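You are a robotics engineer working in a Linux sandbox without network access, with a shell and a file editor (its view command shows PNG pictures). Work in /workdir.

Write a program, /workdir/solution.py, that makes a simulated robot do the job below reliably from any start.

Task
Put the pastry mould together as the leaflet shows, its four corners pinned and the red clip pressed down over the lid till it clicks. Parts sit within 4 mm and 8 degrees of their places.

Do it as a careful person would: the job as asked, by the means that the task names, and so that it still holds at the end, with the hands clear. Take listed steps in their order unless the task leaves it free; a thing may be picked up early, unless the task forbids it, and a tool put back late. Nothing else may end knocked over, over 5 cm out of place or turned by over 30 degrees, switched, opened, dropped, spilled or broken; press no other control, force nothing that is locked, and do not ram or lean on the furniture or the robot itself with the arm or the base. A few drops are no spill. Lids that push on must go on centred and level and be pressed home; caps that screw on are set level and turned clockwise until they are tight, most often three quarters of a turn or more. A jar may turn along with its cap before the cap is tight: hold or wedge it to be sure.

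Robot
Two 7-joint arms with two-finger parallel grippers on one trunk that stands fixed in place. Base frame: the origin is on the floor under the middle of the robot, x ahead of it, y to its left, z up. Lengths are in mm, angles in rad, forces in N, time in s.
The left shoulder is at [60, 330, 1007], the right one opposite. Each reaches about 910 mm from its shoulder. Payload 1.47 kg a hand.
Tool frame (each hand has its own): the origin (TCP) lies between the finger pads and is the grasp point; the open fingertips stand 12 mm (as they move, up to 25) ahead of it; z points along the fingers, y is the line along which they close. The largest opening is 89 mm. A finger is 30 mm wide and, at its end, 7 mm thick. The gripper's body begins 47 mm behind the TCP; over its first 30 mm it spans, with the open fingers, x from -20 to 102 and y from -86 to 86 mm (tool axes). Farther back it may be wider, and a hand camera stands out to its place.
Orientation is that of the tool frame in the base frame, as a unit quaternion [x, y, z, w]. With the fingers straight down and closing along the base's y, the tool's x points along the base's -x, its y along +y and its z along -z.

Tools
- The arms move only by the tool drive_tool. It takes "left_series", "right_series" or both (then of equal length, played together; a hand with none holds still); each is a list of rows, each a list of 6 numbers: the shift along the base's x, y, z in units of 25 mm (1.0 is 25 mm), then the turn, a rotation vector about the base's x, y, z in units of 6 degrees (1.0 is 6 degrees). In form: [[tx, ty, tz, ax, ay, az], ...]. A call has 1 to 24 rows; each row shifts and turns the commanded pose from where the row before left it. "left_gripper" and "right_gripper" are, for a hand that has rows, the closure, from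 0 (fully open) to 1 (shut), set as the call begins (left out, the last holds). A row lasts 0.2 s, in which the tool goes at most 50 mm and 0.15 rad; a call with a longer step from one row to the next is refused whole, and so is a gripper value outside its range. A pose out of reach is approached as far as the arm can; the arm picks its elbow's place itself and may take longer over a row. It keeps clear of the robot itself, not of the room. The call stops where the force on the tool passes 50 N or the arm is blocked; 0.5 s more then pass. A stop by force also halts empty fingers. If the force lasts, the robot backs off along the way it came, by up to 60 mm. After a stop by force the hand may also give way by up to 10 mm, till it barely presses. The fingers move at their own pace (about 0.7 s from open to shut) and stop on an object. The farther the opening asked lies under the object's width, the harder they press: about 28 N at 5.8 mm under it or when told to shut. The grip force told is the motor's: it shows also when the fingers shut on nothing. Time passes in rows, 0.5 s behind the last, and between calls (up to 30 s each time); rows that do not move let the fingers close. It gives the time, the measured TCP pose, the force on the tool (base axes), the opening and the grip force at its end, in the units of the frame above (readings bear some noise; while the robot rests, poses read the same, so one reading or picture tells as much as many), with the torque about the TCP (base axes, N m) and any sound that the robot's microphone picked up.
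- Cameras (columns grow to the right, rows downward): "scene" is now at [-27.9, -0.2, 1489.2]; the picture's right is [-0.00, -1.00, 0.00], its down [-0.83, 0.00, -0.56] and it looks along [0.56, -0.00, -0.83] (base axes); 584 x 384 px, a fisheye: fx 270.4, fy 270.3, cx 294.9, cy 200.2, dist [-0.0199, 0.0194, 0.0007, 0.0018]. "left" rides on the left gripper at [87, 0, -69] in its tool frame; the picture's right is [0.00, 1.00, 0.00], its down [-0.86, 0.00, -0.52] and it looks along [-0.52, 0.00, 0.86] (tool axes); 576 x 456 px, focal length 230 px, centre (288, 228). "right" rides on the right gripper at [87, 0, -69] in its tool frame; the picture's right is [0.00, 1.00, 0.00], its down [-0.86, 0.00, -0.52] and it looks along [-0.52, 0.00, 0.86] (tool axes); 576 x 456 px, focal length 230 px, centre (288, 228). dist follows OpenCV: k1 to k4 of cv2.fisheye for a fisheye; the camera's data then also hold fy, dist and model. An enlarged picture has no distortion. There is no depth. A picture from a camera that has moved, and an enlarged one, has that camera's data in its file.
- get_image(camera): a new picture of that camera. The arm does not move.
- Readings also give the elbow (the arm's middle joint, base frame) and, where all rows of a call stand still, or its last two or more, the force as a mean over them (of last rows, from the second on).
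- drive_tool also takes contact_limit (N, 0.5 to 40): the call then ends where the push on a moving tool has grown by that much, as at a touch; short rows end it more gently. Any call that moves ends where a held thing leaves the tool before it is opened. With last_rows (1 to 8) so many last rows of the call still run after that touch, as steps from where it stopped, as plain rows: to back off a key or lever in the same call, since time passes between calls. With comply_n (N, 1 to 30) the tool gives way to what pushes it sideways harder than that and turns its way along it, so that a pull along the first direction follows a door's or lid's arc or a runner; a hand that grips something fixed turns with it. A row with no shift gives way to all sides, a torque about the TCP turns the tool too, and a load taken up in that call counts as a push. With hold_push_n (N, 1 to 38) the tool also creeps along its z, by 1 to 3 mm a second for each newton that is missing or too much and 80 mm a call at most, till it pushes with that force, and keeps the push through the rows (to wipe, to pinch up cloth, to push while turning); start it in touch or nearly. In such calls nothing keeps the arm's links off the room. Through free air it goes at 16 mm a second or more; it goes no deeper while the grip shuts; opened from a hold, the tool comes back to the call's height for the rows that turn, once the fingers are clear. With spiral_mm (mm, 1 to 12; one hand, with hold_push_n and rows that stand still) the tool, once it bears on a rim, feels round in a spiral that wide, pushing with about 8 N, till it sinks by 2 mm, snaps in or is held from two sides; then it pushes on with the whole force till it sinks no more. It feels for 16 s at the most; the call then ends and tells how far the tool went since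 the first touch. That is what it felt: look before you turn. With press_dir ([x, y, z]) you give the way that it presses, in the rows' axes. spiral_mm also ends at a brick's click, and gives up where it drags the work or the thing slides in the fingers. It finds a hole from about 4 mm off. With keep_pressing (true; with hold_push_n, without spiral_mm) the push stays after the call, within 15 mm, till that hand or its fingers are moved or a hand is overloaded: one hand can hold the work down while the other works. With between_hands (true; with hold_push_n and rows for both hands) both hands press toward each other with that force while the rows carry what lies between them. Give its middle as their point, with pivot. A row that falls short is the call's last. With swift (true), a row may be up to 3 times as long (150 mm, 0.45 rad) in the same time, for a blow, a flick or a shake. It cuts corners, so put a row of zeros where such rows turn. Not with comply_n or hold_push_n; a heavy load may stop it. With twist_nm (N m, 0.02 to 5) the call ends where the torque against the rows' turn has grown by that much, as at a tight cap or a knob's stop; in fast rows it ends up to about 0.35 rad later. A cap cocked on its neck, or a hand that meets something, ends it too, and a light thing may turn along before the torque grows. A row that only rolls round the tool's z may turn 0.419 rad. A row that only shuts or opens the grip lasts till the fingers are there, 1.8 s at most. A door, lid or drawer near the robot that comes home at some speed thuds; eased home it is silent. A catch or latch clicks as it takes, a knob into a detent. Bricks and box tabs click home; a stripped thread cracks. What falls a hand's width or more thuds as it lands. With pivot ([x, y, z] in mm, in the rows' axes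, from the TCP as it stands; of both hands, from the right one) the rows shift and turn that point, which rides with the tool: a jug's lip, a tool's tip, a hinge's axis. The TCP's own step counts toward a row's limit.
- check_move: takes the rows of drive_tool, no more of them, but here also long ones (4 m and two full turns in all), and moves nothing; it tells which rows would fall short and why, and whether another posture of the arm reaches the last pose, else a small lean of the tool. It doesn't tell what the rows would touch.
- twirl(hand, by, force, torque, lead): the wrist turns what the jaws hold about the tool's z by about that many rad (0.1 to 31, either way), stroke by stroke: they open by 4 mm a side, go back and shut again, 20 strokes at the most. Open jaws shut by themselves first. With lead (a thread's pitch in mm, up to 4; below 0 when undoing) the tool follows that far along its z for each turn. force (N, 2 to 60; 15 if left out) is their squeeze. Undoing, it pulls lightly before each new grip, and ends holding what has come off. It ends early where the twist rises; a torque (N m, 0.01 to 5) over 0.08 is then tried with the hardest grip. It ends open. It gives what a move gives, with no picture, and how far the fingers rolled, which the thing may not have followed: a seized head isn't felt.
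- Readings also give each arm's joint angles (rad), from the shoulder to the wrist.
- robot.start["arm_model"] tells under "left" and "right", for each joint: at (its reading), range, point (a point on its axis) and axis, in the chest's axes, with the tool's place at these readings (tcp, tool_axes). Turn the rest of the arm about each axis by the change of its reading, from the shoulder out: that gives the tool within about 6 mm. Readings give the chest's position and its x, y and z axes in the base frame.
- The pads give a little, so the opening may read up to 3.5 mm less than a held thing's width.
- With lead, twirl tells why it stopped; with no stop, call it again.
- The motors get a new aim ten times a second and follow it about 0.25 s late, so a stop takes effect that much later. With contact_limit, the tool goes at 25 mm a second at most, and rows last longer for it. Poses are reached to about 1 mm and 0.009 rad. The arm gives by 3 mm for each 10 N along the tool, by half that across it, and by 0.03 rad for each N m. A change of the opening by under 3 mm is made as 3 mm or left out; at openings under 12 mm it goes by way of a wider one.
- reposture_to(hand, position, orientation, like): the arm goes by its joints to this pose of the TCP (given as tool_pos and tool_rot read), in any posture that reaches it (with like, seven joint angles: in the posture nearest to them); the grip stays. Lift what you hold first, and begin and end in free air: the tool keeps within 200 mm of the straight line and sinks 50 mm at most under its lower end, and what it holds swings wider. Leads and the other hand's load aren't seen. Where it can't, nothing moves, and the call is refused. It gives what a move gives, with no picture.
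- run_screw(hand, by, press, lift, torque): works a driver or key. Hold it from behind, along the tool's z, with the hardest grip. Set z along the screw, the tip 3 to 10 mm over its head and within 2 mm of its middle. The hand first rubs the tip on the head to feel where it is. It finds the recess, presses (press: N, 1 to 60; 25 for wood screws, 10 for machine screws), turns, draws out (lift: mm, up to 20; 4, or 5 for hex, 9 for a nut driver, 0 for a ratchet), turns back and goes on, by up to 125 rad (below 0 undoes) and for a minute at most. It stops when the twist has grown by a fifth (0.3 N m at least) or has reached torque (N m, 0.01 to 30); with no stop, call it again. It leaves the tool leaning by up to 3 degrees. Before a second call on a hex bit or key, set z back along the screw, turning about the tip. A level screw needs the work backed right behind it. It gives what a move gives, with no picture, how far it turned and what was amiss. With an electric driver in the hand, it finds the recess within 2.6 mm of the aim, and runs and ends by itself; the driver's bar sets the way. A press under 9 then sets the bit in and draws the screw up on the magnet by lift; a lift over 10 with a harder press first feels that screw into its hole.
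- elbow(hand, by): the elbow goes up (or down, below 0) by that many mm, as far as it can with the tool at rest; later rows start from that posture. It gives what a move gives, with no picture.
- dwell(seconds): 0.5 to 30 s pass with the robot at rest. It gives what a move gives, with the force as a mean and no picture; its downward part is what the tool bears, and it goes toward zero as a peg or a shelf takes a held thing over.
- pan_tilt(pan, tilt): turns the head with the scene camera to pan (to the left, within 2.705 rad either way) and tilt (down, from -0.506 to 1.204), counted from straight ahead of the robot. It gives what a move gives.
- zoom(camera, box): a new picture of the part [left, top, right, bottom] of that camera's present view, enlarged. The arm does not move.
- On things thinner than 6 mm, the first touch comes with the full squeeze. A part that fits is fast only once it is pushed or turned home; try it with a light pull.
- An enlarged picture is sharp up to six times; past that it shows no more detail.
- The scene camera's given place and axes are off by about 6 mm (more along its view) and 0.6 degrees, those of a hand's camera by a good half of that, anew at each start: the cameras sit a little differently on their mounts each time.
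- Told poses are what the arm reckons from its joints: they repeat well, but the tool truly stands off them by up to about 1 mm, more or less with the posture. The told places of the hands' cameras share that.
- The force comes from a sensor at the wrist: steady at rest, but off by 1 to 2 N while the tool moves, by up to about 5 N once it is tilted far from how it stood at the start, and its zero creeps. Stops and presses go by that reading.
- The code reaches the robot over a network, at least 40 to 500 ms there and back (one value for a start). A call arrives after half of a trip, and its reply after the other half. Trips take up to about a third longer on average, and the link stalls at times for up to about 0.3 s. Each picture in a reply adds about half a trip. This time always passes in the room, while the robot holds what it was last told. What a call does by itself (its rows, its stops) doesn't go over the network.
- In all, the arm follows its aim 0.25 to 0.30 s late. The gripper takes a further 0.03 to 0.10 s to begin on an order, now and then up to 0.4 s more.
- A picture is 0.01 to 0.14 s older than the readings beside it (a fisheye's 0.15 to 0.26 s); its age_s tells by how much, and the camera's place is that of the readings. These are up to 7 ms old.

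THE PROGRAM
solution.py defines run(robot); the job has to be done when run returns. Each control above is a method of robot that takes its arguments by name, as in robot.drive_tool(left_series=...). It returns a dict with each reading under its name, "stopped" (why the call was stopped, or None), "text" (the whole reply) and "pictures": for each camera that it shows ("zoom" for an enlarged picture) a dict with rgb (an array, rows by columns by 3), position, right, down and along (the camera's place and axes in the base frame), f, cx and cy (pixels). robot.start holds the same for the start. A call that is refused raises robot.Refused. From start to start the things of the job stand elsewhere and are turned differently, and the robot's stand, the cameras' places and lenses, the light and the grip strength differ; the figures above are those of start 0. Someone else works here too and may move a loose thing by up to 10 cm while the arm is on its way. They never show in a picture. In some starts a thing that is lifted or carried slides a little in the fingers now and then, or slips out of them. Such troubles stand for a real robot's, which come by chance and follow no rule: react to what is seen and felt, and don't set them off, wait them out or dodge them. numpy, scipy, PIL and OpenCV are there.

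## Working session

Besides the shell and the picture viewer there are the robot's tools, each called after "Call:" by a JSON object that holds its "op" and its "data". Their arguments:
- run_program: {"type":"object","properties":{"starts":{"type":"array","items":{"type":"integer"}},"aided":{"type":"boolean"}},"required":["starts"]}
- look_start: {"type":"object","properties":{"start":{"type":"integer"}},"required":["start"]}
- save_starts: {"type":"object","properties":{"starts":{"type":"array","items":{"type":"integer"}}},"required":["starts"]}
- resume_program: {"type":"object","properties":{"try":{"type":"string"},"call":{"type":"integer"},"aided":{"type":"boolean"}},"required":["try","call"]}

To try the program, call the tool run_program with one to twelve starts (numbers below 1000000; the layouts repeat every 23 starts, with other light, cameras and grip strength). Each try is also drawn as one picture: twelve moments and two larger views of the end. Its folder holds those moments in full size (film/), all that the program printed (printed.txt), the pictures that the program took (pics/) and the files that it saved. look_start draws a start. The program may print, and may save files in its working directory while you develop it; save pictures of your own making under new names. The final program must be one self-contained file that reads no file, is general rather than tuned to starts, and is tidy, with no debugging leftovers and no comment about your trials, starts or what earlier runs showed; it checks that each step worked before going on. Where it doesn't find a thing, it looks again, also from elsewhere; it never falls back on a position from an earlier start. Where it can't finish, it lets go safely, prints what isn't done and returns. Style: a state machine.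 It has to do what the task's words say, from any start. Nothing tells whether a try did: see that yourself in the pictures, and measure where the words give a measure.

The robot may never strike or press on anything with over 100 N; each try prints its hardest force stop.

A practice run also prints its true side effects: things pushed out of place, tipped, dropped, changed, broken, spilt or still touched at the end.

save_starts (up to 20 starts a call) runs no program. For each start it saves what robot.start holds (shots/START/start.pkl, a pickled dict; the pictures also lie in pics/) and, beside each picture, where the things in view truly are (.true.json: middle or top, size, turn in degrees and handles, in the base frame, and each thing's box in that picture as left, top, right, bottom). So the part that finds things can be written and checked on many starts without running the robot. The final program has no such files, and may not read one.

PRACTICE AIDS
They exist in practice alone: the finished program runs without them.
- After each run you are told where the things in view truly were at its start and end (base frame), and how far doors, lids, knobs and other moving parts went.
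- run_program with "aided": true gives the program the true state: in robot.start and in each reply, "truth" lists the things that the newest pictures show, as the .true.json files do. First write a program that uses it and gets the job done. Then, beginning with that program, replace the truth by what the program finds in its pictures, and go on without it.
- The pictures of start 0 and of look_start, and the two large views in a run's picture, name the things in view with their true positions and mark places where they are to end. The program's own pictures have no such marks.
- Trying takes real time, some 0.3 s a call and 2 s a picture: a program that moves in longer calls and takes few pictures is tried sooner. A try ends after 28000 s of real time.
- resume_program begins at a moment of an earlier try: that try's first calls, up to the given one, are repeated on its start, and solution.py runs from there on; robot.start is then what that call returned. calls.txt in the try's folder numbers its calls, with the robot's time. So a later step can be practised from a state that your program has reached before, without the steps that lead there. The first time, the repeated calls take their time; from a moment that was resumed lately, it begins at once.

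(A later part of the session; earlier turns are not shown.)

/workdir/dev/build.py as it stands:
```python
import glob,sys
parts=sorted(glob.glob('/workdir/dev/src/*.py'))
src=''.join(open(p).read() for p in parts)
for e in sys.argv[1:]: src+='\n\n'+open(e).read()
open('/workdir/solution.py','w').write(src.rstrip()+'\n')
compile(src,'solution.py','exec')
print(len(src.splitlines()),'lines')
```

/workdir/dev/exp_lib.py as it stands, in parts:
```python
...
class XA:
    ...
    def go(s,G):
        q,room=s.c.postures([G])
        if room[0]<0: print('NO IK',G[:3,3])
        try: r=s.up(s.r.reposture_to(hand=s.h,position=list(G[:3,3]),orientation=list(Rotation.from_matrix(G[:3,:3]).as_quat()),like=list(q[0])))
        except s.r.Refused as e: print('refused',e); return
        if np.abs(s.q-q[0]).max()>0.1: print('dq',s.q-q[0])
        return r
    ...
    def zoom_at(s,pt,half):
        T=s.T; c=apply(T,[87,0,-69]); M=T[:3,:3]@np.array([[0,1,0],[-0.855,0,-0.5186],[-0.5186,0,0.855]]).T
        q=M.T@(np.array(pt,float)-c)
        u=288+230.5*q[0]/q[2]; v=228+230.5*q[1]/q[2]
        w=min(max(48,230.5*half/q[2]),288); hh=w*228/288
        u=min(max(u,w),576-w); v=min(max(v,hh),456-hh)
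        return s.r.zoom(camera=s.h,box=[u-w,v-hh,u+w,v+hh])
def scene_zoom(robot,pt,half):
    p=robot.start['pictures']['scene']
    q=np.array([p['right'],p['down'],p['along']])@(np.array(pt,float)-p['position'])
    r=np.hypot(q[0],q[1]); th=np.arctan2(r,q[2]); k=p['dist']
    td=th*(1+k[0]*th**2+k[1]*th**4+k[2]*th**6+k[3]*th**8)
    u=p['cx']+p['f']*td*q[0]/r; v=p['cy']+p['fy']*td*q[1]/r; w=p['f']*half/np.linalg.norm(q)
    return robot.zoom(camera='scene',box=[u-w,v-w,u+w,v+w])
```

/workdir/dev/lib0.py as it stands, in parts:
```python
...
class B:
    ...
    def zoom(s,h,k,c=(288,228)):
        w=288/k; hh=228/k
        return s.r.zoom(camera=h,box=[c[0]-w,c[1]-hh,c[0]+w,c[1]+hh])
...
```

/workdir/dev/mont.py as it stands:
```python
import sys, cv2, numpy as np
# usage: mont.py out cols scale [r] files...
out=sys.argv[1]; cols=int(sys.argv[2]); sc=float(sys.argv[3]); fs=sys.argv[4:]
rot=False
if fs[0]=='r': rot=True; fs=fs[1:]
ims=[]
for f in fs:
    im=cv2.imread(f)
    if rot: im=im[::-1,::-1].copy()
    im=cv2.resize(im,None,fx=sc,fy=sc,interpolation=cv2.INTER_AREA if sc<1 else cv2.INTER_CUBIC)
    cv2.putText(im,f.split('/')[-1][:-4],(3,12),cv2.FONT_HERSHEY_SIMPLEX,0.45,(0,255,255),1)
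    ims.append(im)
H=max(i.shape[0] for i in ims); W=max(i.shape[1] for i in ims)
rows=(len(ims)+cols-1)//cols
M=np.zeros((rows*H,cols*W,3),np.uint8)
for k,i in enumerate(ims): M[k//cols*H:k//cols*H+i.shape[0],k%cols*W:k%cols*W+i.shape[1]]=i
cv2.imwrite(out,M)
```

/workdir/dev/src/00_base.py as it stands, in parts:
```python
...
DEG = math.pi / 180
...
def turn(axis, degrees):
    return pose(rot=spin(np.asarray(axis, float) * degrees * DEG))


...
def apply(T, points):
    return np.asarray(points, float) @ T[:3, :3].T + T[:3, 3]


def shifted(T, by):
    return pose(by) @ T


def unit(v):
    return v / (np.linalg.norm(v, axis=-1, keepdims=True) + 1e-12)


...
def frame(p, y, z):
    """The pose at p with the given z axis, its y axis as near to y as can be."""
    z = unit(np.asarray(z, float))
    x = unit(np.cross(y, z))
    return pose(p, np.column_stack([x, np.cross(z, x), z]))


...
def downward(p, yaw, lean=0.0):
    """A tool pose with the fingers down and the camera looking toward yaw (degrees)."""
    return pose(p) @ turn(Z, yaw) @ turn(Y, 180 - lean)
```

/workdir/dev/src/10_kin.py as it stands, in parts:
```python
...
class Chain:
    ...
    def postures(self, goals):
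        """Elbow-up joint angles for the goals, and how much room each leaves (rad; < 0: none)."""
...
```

Call:
{"op": "run_program", "data": {"starts": [3], "aided": true}}

```text
start 3: the program ran to its end; ended at 72 s after 41 calls; force stops 0; side effects: none; picture: runs/006_start3/film.png
truly, at the start (base frame, mm): mould sole middle [590.0, 95.0, 746.0], turned -90.0 degrees; long mould wall middle [526.0, 484.0, 787.0], turned -91.0 degrees; short mould wall middle [533.0, 335.0, 787.0], turned 174.0 degrees; long mould wall middle [638.0, 382.0, 787.0], turned -90.0 degrees; short mould wall middle [564.0, 421.0, 787.0], turned 86.0 degrees; corner pin middle [615.0, -97.0, 792.0], turned -90.0 degrees; corner pin middle [615.0, -142.0, 792.0], turned -90.0 degrees; corner pin middle [615.0, -187.0, 792.0], turned -90.0 degrees; corner pin middle [615.0, -232.0, 792.0], turned -90.0 degrees; mould lid middle [698.0, -195.0, 763.0], turned -90.0 degrees; pastry chimney middle [611.0, -57.0, 758.0], turned 105.0 degrees; pastry chimney middle [563.0, -162.0, 770.0], turned 136.0 degrees; lid clip middle [555.0, -280.0, 805.0], turned -90.0 degrees; mould wall board middle [619.0, 374.0, 746.0], turned -96.0 degrees
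truly, at the end (base frame, mm): mould sole middle [372.0, 1.0, 746.0], turned -90.0 degrees; long mould wall middle [526.0, 484.0, 787.0], turned -91.0 degrees; short mould wall middle [533.0, 335.0, 787.0], turned 174.0 degrees; long mould wall middle [410.0, 0.0, 782.0], turned -90.0 degrees; short mould wall middle [373.0, -93.0, 782.0], turned -180.0 degrees; mould lid middle [698.0, -195.0, 763.0], turned -90.0 degrees; pastry chimney middle [563.0, -162.0, 770.0], turned 136.0 degrees; lid clip middle [555.0, -280.0, 805.0], turned -90.0 degrees; mould lid board middle [610.0, -195.0, 762.0], turned -90.0 degrees
 (left hand): the force on the tool changed
up 16.4 [590.5, 94.7, 770.2] err [0.3 0.2 0.3] [-0.08 -0.08  0.16] F [0.1, -0.1, 0.0] M [0.02, 0.01, 0.0] gap 66.0 0.0 
grip 18.1 [589.7, 94.6, 770.0] err [-0.5  0.1  0.1] [-0.    0.16  0.08] F [-0.6, 0.2, 0.9] M [0.03, 0.06, -0.1] gap 53.5 28.0 
lift 19.6 [590.4, 94.7, 781.1] err [ 0.2  0.2 -0.8] [-0.24  0.08  0.08] F [0.0, 0.0, -9.4] M [0.01, 0.0, 0.0] gap 53.5 27.0 
carried 24.0 [373.6, 0.5, 781.2] err [ 1.6  0.5 -0.7] [ 0.16  0.   -0.32] F [0.1, 0.0, -9.4] M [0.0, 0.01, 0.0] gap 53.1 27.8 
down 26.3 [371.9, 0.4, 770.6]  F [-0.2, 0.3, -9.3] M [-0.03, -0.02, -0.01] gap 53.1 27.4 stopped in row 8 (left hand): the force on the tool changed 
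rep 32.6 [638.6, 382.9, 900.3] err [0.6 0.9 0.3] [-0.08  0.08 -0.16] F [0.1, 0.0, 0.1] M [0.01, 0.0, 0.0] gap 66.0 0.1 
before 34.5 [637.0, 380.9, 822.0] err [-1.  -1.1  0. ] [ 0.   -0.   -0.16] F [0.0, 0.0, 0.0] M [0.01, 0.0, 0.0] gap 30.0 0.0 
grip 36.2 [636.9, 380.9, 821.9] err [-1.1 -1.1 -0.1] [0.   0.   0.32] F [-0.2, 0.0, 0.0] M [0.09, 0.02, 0.02] gap 2.6 25.1 
lifted 38.2 [638.9, 382.3, 911.7] err [ 0.9  0.3 -0.3] [ 0.   -0.16 -0.16] F [0.0, 0.0, -0.9] M [0.01, 0.0, -0.01] gap 2.6 25.3 
rep 41.1 [407.3, 0.4, 911.8] err [ 0.3  0.4 -0.2] [ 0.   -0.16 -0.16] F [0.1, -0.1, -1.1] M [0.01, 0.01, -0.01] gap 2.6 26.2 
hover 43.6 [406.6, -0.2, 829.9] err [-0.4 -0.2 -0.1] [0.  0.  0.4] F [0.0, 0.1, -0.9] M [-0.01, 0.0, -0.01] gap 2.6 25.1 
down 46.3 [407.0, -0.4, 816.7]  F [0.2, -0.2, 0.2] M [-0.15, 0.0, 0.01] gap 2.6 25.0 stopped in row 9 (left hand): the force on the tool changed 
rep 54.6 [564.3, 421.4, 899.8] err [ 0.3  0.4 -0.2] [ 0.08  0.08 -0.21] F [0.2, 0.0, -0.2] M [0.01, 0.02, -0.01] gap 24.8 0.0 
before 56.5 [563.4, 420.5, 822.0] err [-0.6 -0.5  0. ] [-0.01 -0.16  0.27] F [0.2, 0.2, 0.0] M [-0.03, 0.03, 0.0] gap 30.0 0.0 
grip 58.2 [563.4, 420.5, 822.0] err [-0.6 -0.5  0. ] [-0.01 -0.16  0.27] F [0.1, 0.2, -0.1] M [-0.03, 0.02, 0.0] gap 2.6 24.3 
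lifted 60.3 [564.5, 420.8, 912.4] err [ 0.5 -0.2  0.4] [ 0.01  0.16 -0.21] F [0.2, 0.1, -0.3] M [0.0, 0.03, -0.01] gap 2.6 25.3 
rep 64.4 [372.0, -90.1, 912.0] err [ 0.  -0.1  0. ] [ 0.   -0.    0.11] F [0.1, 0.1, -0.3] M [0.0, 0.01, -0.01] gap 2.6 25.4 
hover 66.1 [372.0, -90.3, 830.2] err [ 0.  -0.3  0.2] [0.   0.11 0.  ] F [0.0, -0.1, -0.4] M [0.02, -0.01, -0.01] gap 2.6 24.9 
down 69.1 [372.4, -90.6, 816.8]  F [0.2, 0.2, 0.0] M [-0.03, -0.01, -0.01] gap 2.6 25.0 stopped in row 10 (left hand): the force on the tool changed
```

```bash
cd /workdir; R=$(ls -d runs/* | tail -1); cat $R/printed.txt | cut -c1-200 | head -24; python3 dev/mont.py /tmp/m.png 4 0.7 $(ls $R/pics/*.png | tail -n +4)
```

```text
rep 3.5 [400.0, -349.9, 1000.3] err [0.  0.1 0.3] [-0.11 -0.    0.  ] F [0.0, 0.2, 0.2] M [-0.04, -0.01, -0.01] gap 88.8 0.0 
0.01, -0.01]
right_finger_gap: 88.8
right_gripper_force: 0.0
right_joint angles: [-0.077, -0.461, 0.016, 2.386, 0.007, 1.218, -0.065]
right_elbow: [-23.0, -323.2, 1293.0]
chest position: [0.0, -0.1, 1006.8]
chest axes: [[1.0, 0.0, 0.0], [0.0, 1.0, 0.0], [0.0, 0.0, 1.0]]
head pan, tilt: [0.03, 0.887]
rep 6.2 [590.3, 95.5, 900.2] err [0.3 0.5 0.2] [-0.16  0.16  0.  ] F [0.0, 0.1, -0.2] M [-0.02, 0.01, -0.01] gap 88.8 0.0 
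corr 7.0 [589.9, 94.3, 900.0] err [-0.1 -0.7  0. ] [ 0.24 -0.41 -0.16] F [0.2, 0.1, 0.0] M [-0.02, 0.03, 0.0] gap 88.8 0.0 
corr 7.9 [589.9, 95.6, 900.1] err [-0.1  0.6  0.1] [-0.24  0.08 -0.08] F [-0.1, 0.0, -0.1] M [-0.01, -0.01, -0.02] gap 88.8 0.0 
corr still 9.2 [590.0, 94.7, 900.0] err [ 0.  -0.3  0. ] [0.32 0.16 0.32] F [0.0, 0.0, -0.1] M [0.0, 0.01, -0.02] gap 88.8 0.1 
down 10.7 [590.0, 95.1, 784.9] err [ 0.   0.1 -0.1] [-0.24  0.08  0.  ] F [-0.2, -0.1, 0.2] M [0.01, -0.03, 0.0] gap 66.0 0.0 
corr 11.6 [589.7, 95.2, 785.2] err [-0.3  0.2  0.2] [-0.24  0.08  0.  ] F [0.0, 0.0, 0.0] M [0.0, 0.0, 0.0] gap 66.0 0.0 
corr 12.4 [589.8, 94.7, 785.1] err [-0.2 -0.3  0.1] [0.32 0.16 0.  ] F [-0.1, 0.1, -0.2] M [-0.01, -0.03, -0.01] gap 66.0 0.1 
touch 15.5 [590.2, 94.5, 766.9]  F [-0.2, 0.2, 0.5] M [-0.02, 0.03, -0.02] gap 66.0 0.4 stopped in row 12 (left hand): the force on the tool changed
up 16.4 [590.5, 94.7, 770.2] err [0.3 0.2 0.3] [-0.08 -0.08  0.16] F [0.1, -0.1, 0.0] M [0.02, 0.01, 0.0] gap 66.0 0.0 
grip 18.1 [589.7, 94.6, 770.0] err [-0.5  0.1  0.1] [-0.    0.16  0.08] F [-0.6, 0.2, 0.9] M [0.03, 0.06, -0.1] gap 53.5 28.0 
lift 19.6 [590.4, 94.7, 781.1] err [ 0.2  0.2 -0.8] [-0.24  0.08  0.08] F [0.0, 0.0, -9.4] M [0.01, 0.0, 0.0] gap 53.5 27.0 
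carried 24.0 [373.6, 0.5, 781.2] err [ 1.6  0.5 -0.7] [ 0.16  0.   -0.32] F [0.1, 0.0, -9.4] M [0.0, 0.01, 0.0] gap 53.1 27.8 
down 26.3 [371.9, 0.4, 770.6]  F [-0.2, 0.3, -9.3] M [-0.03, -0.02, -0.01] gap 53.1 27.4 stopped in row 8 (left hand): the force on the tool changed 
rep 32.6 [638.6, 382.9, 900.3] err [0.6 0.9 0.3] [-0.08  0.08 -0.16] F [0.1, 0.0, 0.1] M [0.01, 0.0, 0.0] gap 66.0 0.1 
before 34.5 [637.0, 380.9, 822.0] err [-1.  -1.1  0. ] [ 0.   -0.   -0.16] F [0.0, 0.0, 0.0] M [0.01, 0.0, 0.0] gap 30.0 0.0 
```

View /tmp/m.png

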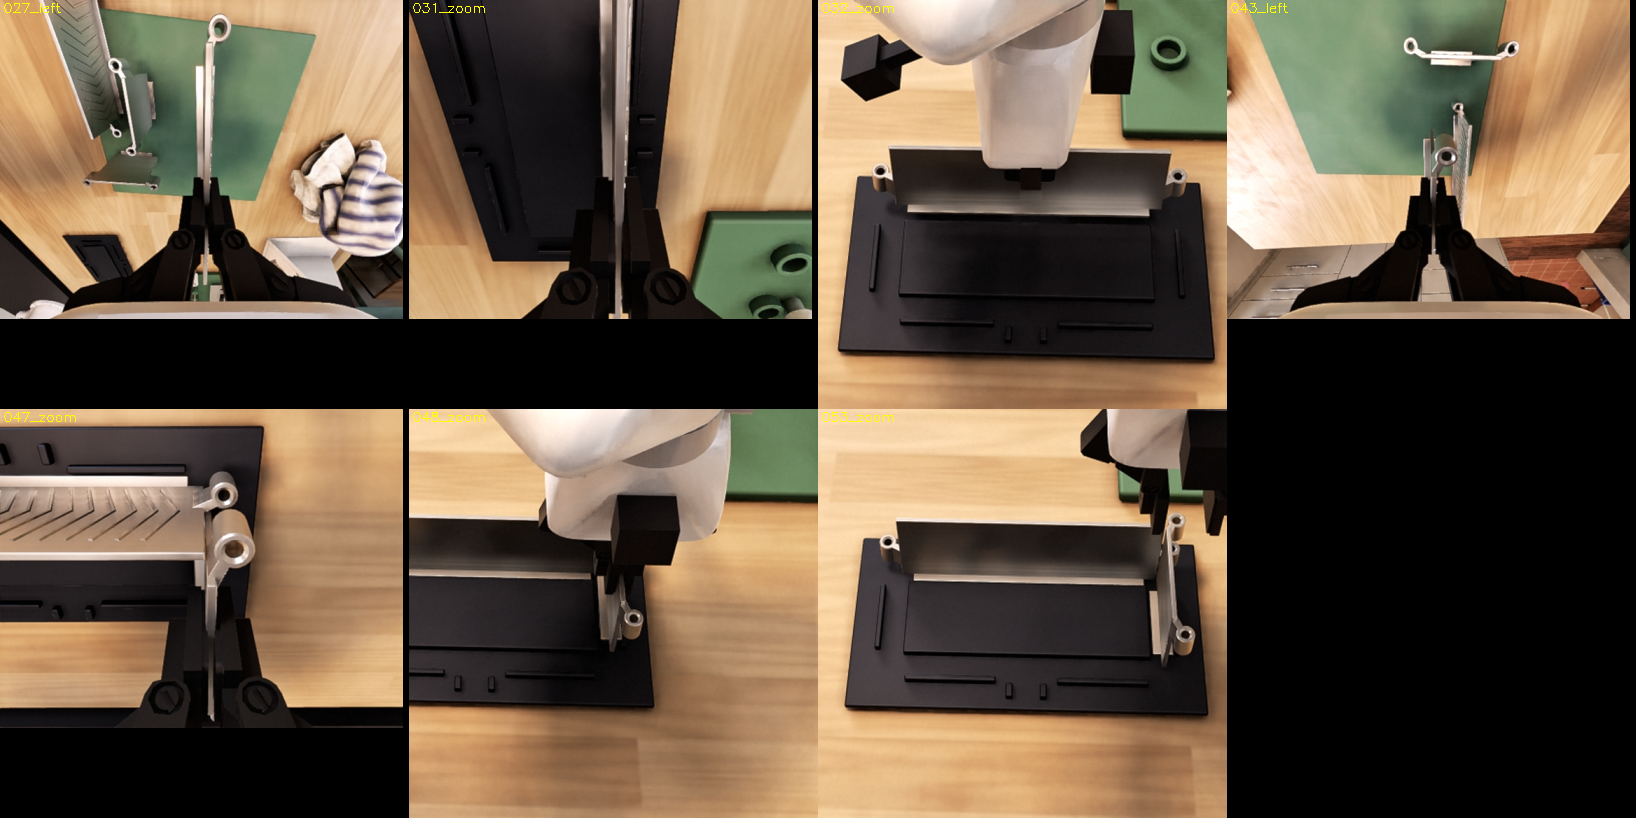

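```bash
cd /workdir
cat > /tmp/e.py <<'EOF'
import pickle
def run(robot):
    last=dict(robot.start); L=XA(robot,'left',last); R=XA(robot,'right',last)
    data=[]; truth={}
    def keep(tag,r,h=None):
        for t in r['truth']: truth[(t['name'],tuple(t['centre']))]=t
        p=dict(list(r['pictures'].values())[0]); p['tag']=tag; p['cam']=h.h if h else 'scene'
        if h: p['tool']=h.T; p['gap']=last[h.h+'_finger_gap']
        p['rgb']=cv2.imencode('.png',p['rgb'])[1]
        data.append(p)
    L.go(downward([250,640,1050],200)); R.go(downward([250,-640,1050],160))
    robot.pan_tilt(pan=0,tilt=0.9)
    r=robot.get_image(camera='scene'); keep('wide',r); robot.start['pictures']['scene']=r['pictures']['scene']
    for y in (430,80,-270): keep('scene',scene_zoom(robot,[620,y,760],250))
    def eye(h,cam,yaw,lean):
        G=downward([0,0,0],yaw,lean); return shifted(G,np.array(cam)-apply(G,[87,0,-69]))
    for h,ys in ((L,(560,380,200)),(R,(-50,-300))):
        for y in ys:
            for x,lean in ((520,-12),(680,-22)):
                h.go(eye(h,[x,y,1160],180,lean)); keep('survey',robot.zoom(camera=h.h,box=[113,0,463,277]),h)
        if h is L: L.go(downward([250,640,1050],200))
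    R.go(downward([250,-640,1050],160))
    things=list(truth.values())
    def close(h,t,half,views):
        c=np.array(t['centre']); s=h.c.shoulder; az=math.atan2(c[1]-s[1],c[0]-s[0])/DEG
        for rel,elev in views:
            for k in range(8):
                d=apply(turn(Z,az+rel),[math.cos(elev*DEG),0,-math.sin(elev*DEG)])
                cam=c-d*250-apply(turn(Z,az),[25*k,0,0])
                dd=unit(c-cam)
                G=frame([0,0,0],apply(turn(Z,az+rel),Y),dd)@turn(Y,31-18)
                G=shifted(G,cam-apply(G,[87,0,-69]))
                if h.c.postures([G])[1][0]>0.1:
                    h.go(G); keep('close '+t['name'],h.zoom_at(c,half),h); data[-1]['of']=t['centre']; break
    for t in things:
        if 'mould wall' in t['name'] and 'board' not in t['name']: close(L,t,130 if 'long' in t['name'] else 75,((100,65),(-100,65)))
        if 'sole' in t['name']:
            close(L,t,150,((90,65),(180,75),(-90,65)))
            keep('fingers',robot.zoom(camera='left',box=[168,200,408,390]),L)
    L.go(downward([250,640,1050],200))
    for t in things:
        if 'chimney' in t['name']: close(R,t,50,((100,65),(-100,65)))
        if t['name'] in ('mould lid',): close(R,t,120,((100,65),(-100,65)))
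        if t['name'] in ('mould lid board',): close(R,t,150,((100,55),(-100,55)))
    keep('fingers',robot.zoom(camera='right',box=[168,200,408,390]),R)
    pickle.dump((data,list(truth.values())),open('data.pkl','wb'))
EOF
python3 dev/build.py dev/exp_lib.py /tmp/e.py
```

```text
245 lines
```

Call:
{"op": "run_program", "data": {"starts": [1,4], "aided": true}}

```text
start 1: the program ran to its end; ended at 112 s after 70 calls; force stops 0; side effects: none; picture: runs/007_start1/film.png
truly, at the start (base frame, mm): mould sole middle [640.0, 45.0, 746.0], turned -90.0 degrees; long mould wall middle [848.0, 433.0, 747.0], turned 105.0 degrees; short mould wall middle [537.0, 305.0, 787.0], turned -113.0 degrees; long mould wall middle [693.0, 186.0, 775.0], turned -179.0 degrees; short mould wall middle [677.0, 421.0, 787.0], turned -116.0 degrees; corner pin middle [665.0, -147.0, 792.0], turned -90.0 degrees; corner pin middle [665.0, -192.0, 792.0], turned -90.0 degrees; corner pin middle [665.0, -237.0, 792.0], turned -90.0 degrees; corner pin middle [665.0, -282.0, 792.0], turned -90.0 degrees; mould lid middle [748.0, -245.0, 763.0], turned -90.0 degrees; pastry chimney middle [611.0, -385.0, 758.0], turned 162.0 degrees; pastry chimney middle [573.0, -231.0, 770.0], turned -124.0 degrees; lid clip middle [605.0, -330.0, 805.0], turned -90.0 degrees; mould lid board middle [660.0, -245.0, 762.0], turned -90.0 degrees; mould leaflet middle [943.0, -163.0, 873.0], turned -88.0 degrees
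truly, at the end (base frame, mm): mould sole middle [640.0, 45.0, 746.0], turned -90.0 degrees; long mould wall middle [848.0, 433.0, 747.0], turned 105.0 degrees; short mould wall middle [537.0, 305.0, 787.0], turned -113.0 degrees; long mould wall middle [693.0, 186.0, 775.0], turned -179.0 degrees; short mould wall middle [677.0, 421.0, 787.0], turned -116.0 degrees; corner pin middle [665.0, -147.0, 792.0], turned -90.0 degrees; corner pin middle [665.0, -192.0, 792.0], turned -90.0 degrees; corner pin middle [665.0, -237.0, 792.0], turned -90.0 degrees; corner pin middle [665.0, -282.0, 792.0], turned -90.0 degrees; mould lid middle [748.0, -245.0, 763.0], turned -90.0 degrees; pastry chimney middle [611.0, -385.0, 758.0], turned 162.0 degrees; pastry chimney middle [573.0, -231.0, 770.0], turned -124.0 degrees; lid clip middle [605.0, -330.0, 805.0], turned -90.0 degrees; mould lid board middle [660.0, -245.0, 762.0], turned -90.0 degrees; mould leaflet middle [943.0, -163.0, 873.0], turned -88.0 degrees
dq [ 0.1   0.   -0.1  -0.    0.01  0.   -0.01]

start 4: the program ran to its end; ended at 130 s after 70 calls; force stops 0; side effects: none; picture: runs/007_start4/film.png
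truly, at the start (base frame, mm): mould sole middle [590.0, 145.0, 746.0], turned -90.0 degrees; long mould wall middle [678.0, 289.0, 786.0], turned 71.0 degrees; short mould wall middle [510.0, 384.0, 787.0], turned -171.0 degrees; long mould wall middle [666.0, 533.0, 787.0], turned 94.0 degrees; short mould wall middle [563.0, 623.0, 747.0], turned 178.0 degrees; corner pin middle [615.0, -47.0, 792.0], turned -90.0 degrees; corner pin middle [615.0, -92.0, 792.0], turned -90.0 degrees; corner pin middle [615.0, -137.0, 792.0], turned -90.0 degrees; corner pin middle [615.0, -182.0, 792.0], turned -90.0 degrees; mould lid middle [701.0, -123.0, 763.0], turned -90.0 degrees; pastry chimney middle [545.0, -286.0, 758.0], turned 107.0 degrees; pastry chimney middle [671.0, -333.0, 758.0], turned -54.0 degrees; lid clip middle [555.0, -230.0, 805.0], turned -90.0 degrees; mould lid board middle [610.0, -145.0, 762.0], turned -90.0 degrees; mould wall board middle [610.0, 435.0, 746.0], turned -90.0 degrees
truly, at the end (base frame, mm): mould sole middle [590.0, 145.0, 746.0], turned -90.0 degrees; long mould wall middle [678.0, 289.0, 786.0], turned 71.0 degrees; short mould wall middle [510.0, 384.0, 787.0], turned -171.0 degrees; long mould wall middle [666.0, 533.0, 787.0], turned 94.0 degrees; short mould wall middle [563.0, 623.0, 747.0], turned 178.0 degrees; corner pin middle [615.0, -47.0, 792.0], turned -90.0 degrees; corner pin middle [615.0, -92.0, 792.0], turned -90.0 degrees; corner pin middle [615.0, -137.0, 792.0], turned -90.0 degrees; corner pin middle [615.0, -182.0, 792.0], turned -90.0 degrees; mould lid middle [701.0, -123.0, 763.0], turned -90.0 degrees; pastry chimney middle [545.0, -286.0, 758.0], turned 107.0 degrees; pastry chimney middle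 [671.0, -333.0, 758.0], turned -54.0 degrees; lid clip middle [555.0, -230.0, 805.0], turned -90.0 degrees; mould lid board middle [610.0, -145.0, 762.0], turned -90.0 degrees; mould leaflet middle [901.0, -19.0, 873.0], turned -91.0 degrees
```

```bash
cd /workdir; R=$(ls -d runs/* | tail -1); ls $R; python3 dev/mont.py /tmp/m.png 5 0.6 $(ls $R/pics/*.png | tail -n +4 | head -14);  python3 dev/mont.py /tmp/m2.png 6 0.5 $(ls $R/pics/*.png | tail -n +18)
```

```text
calls.txt
data.pkl
film
film.png
pics
printed.txt
solution.py
```

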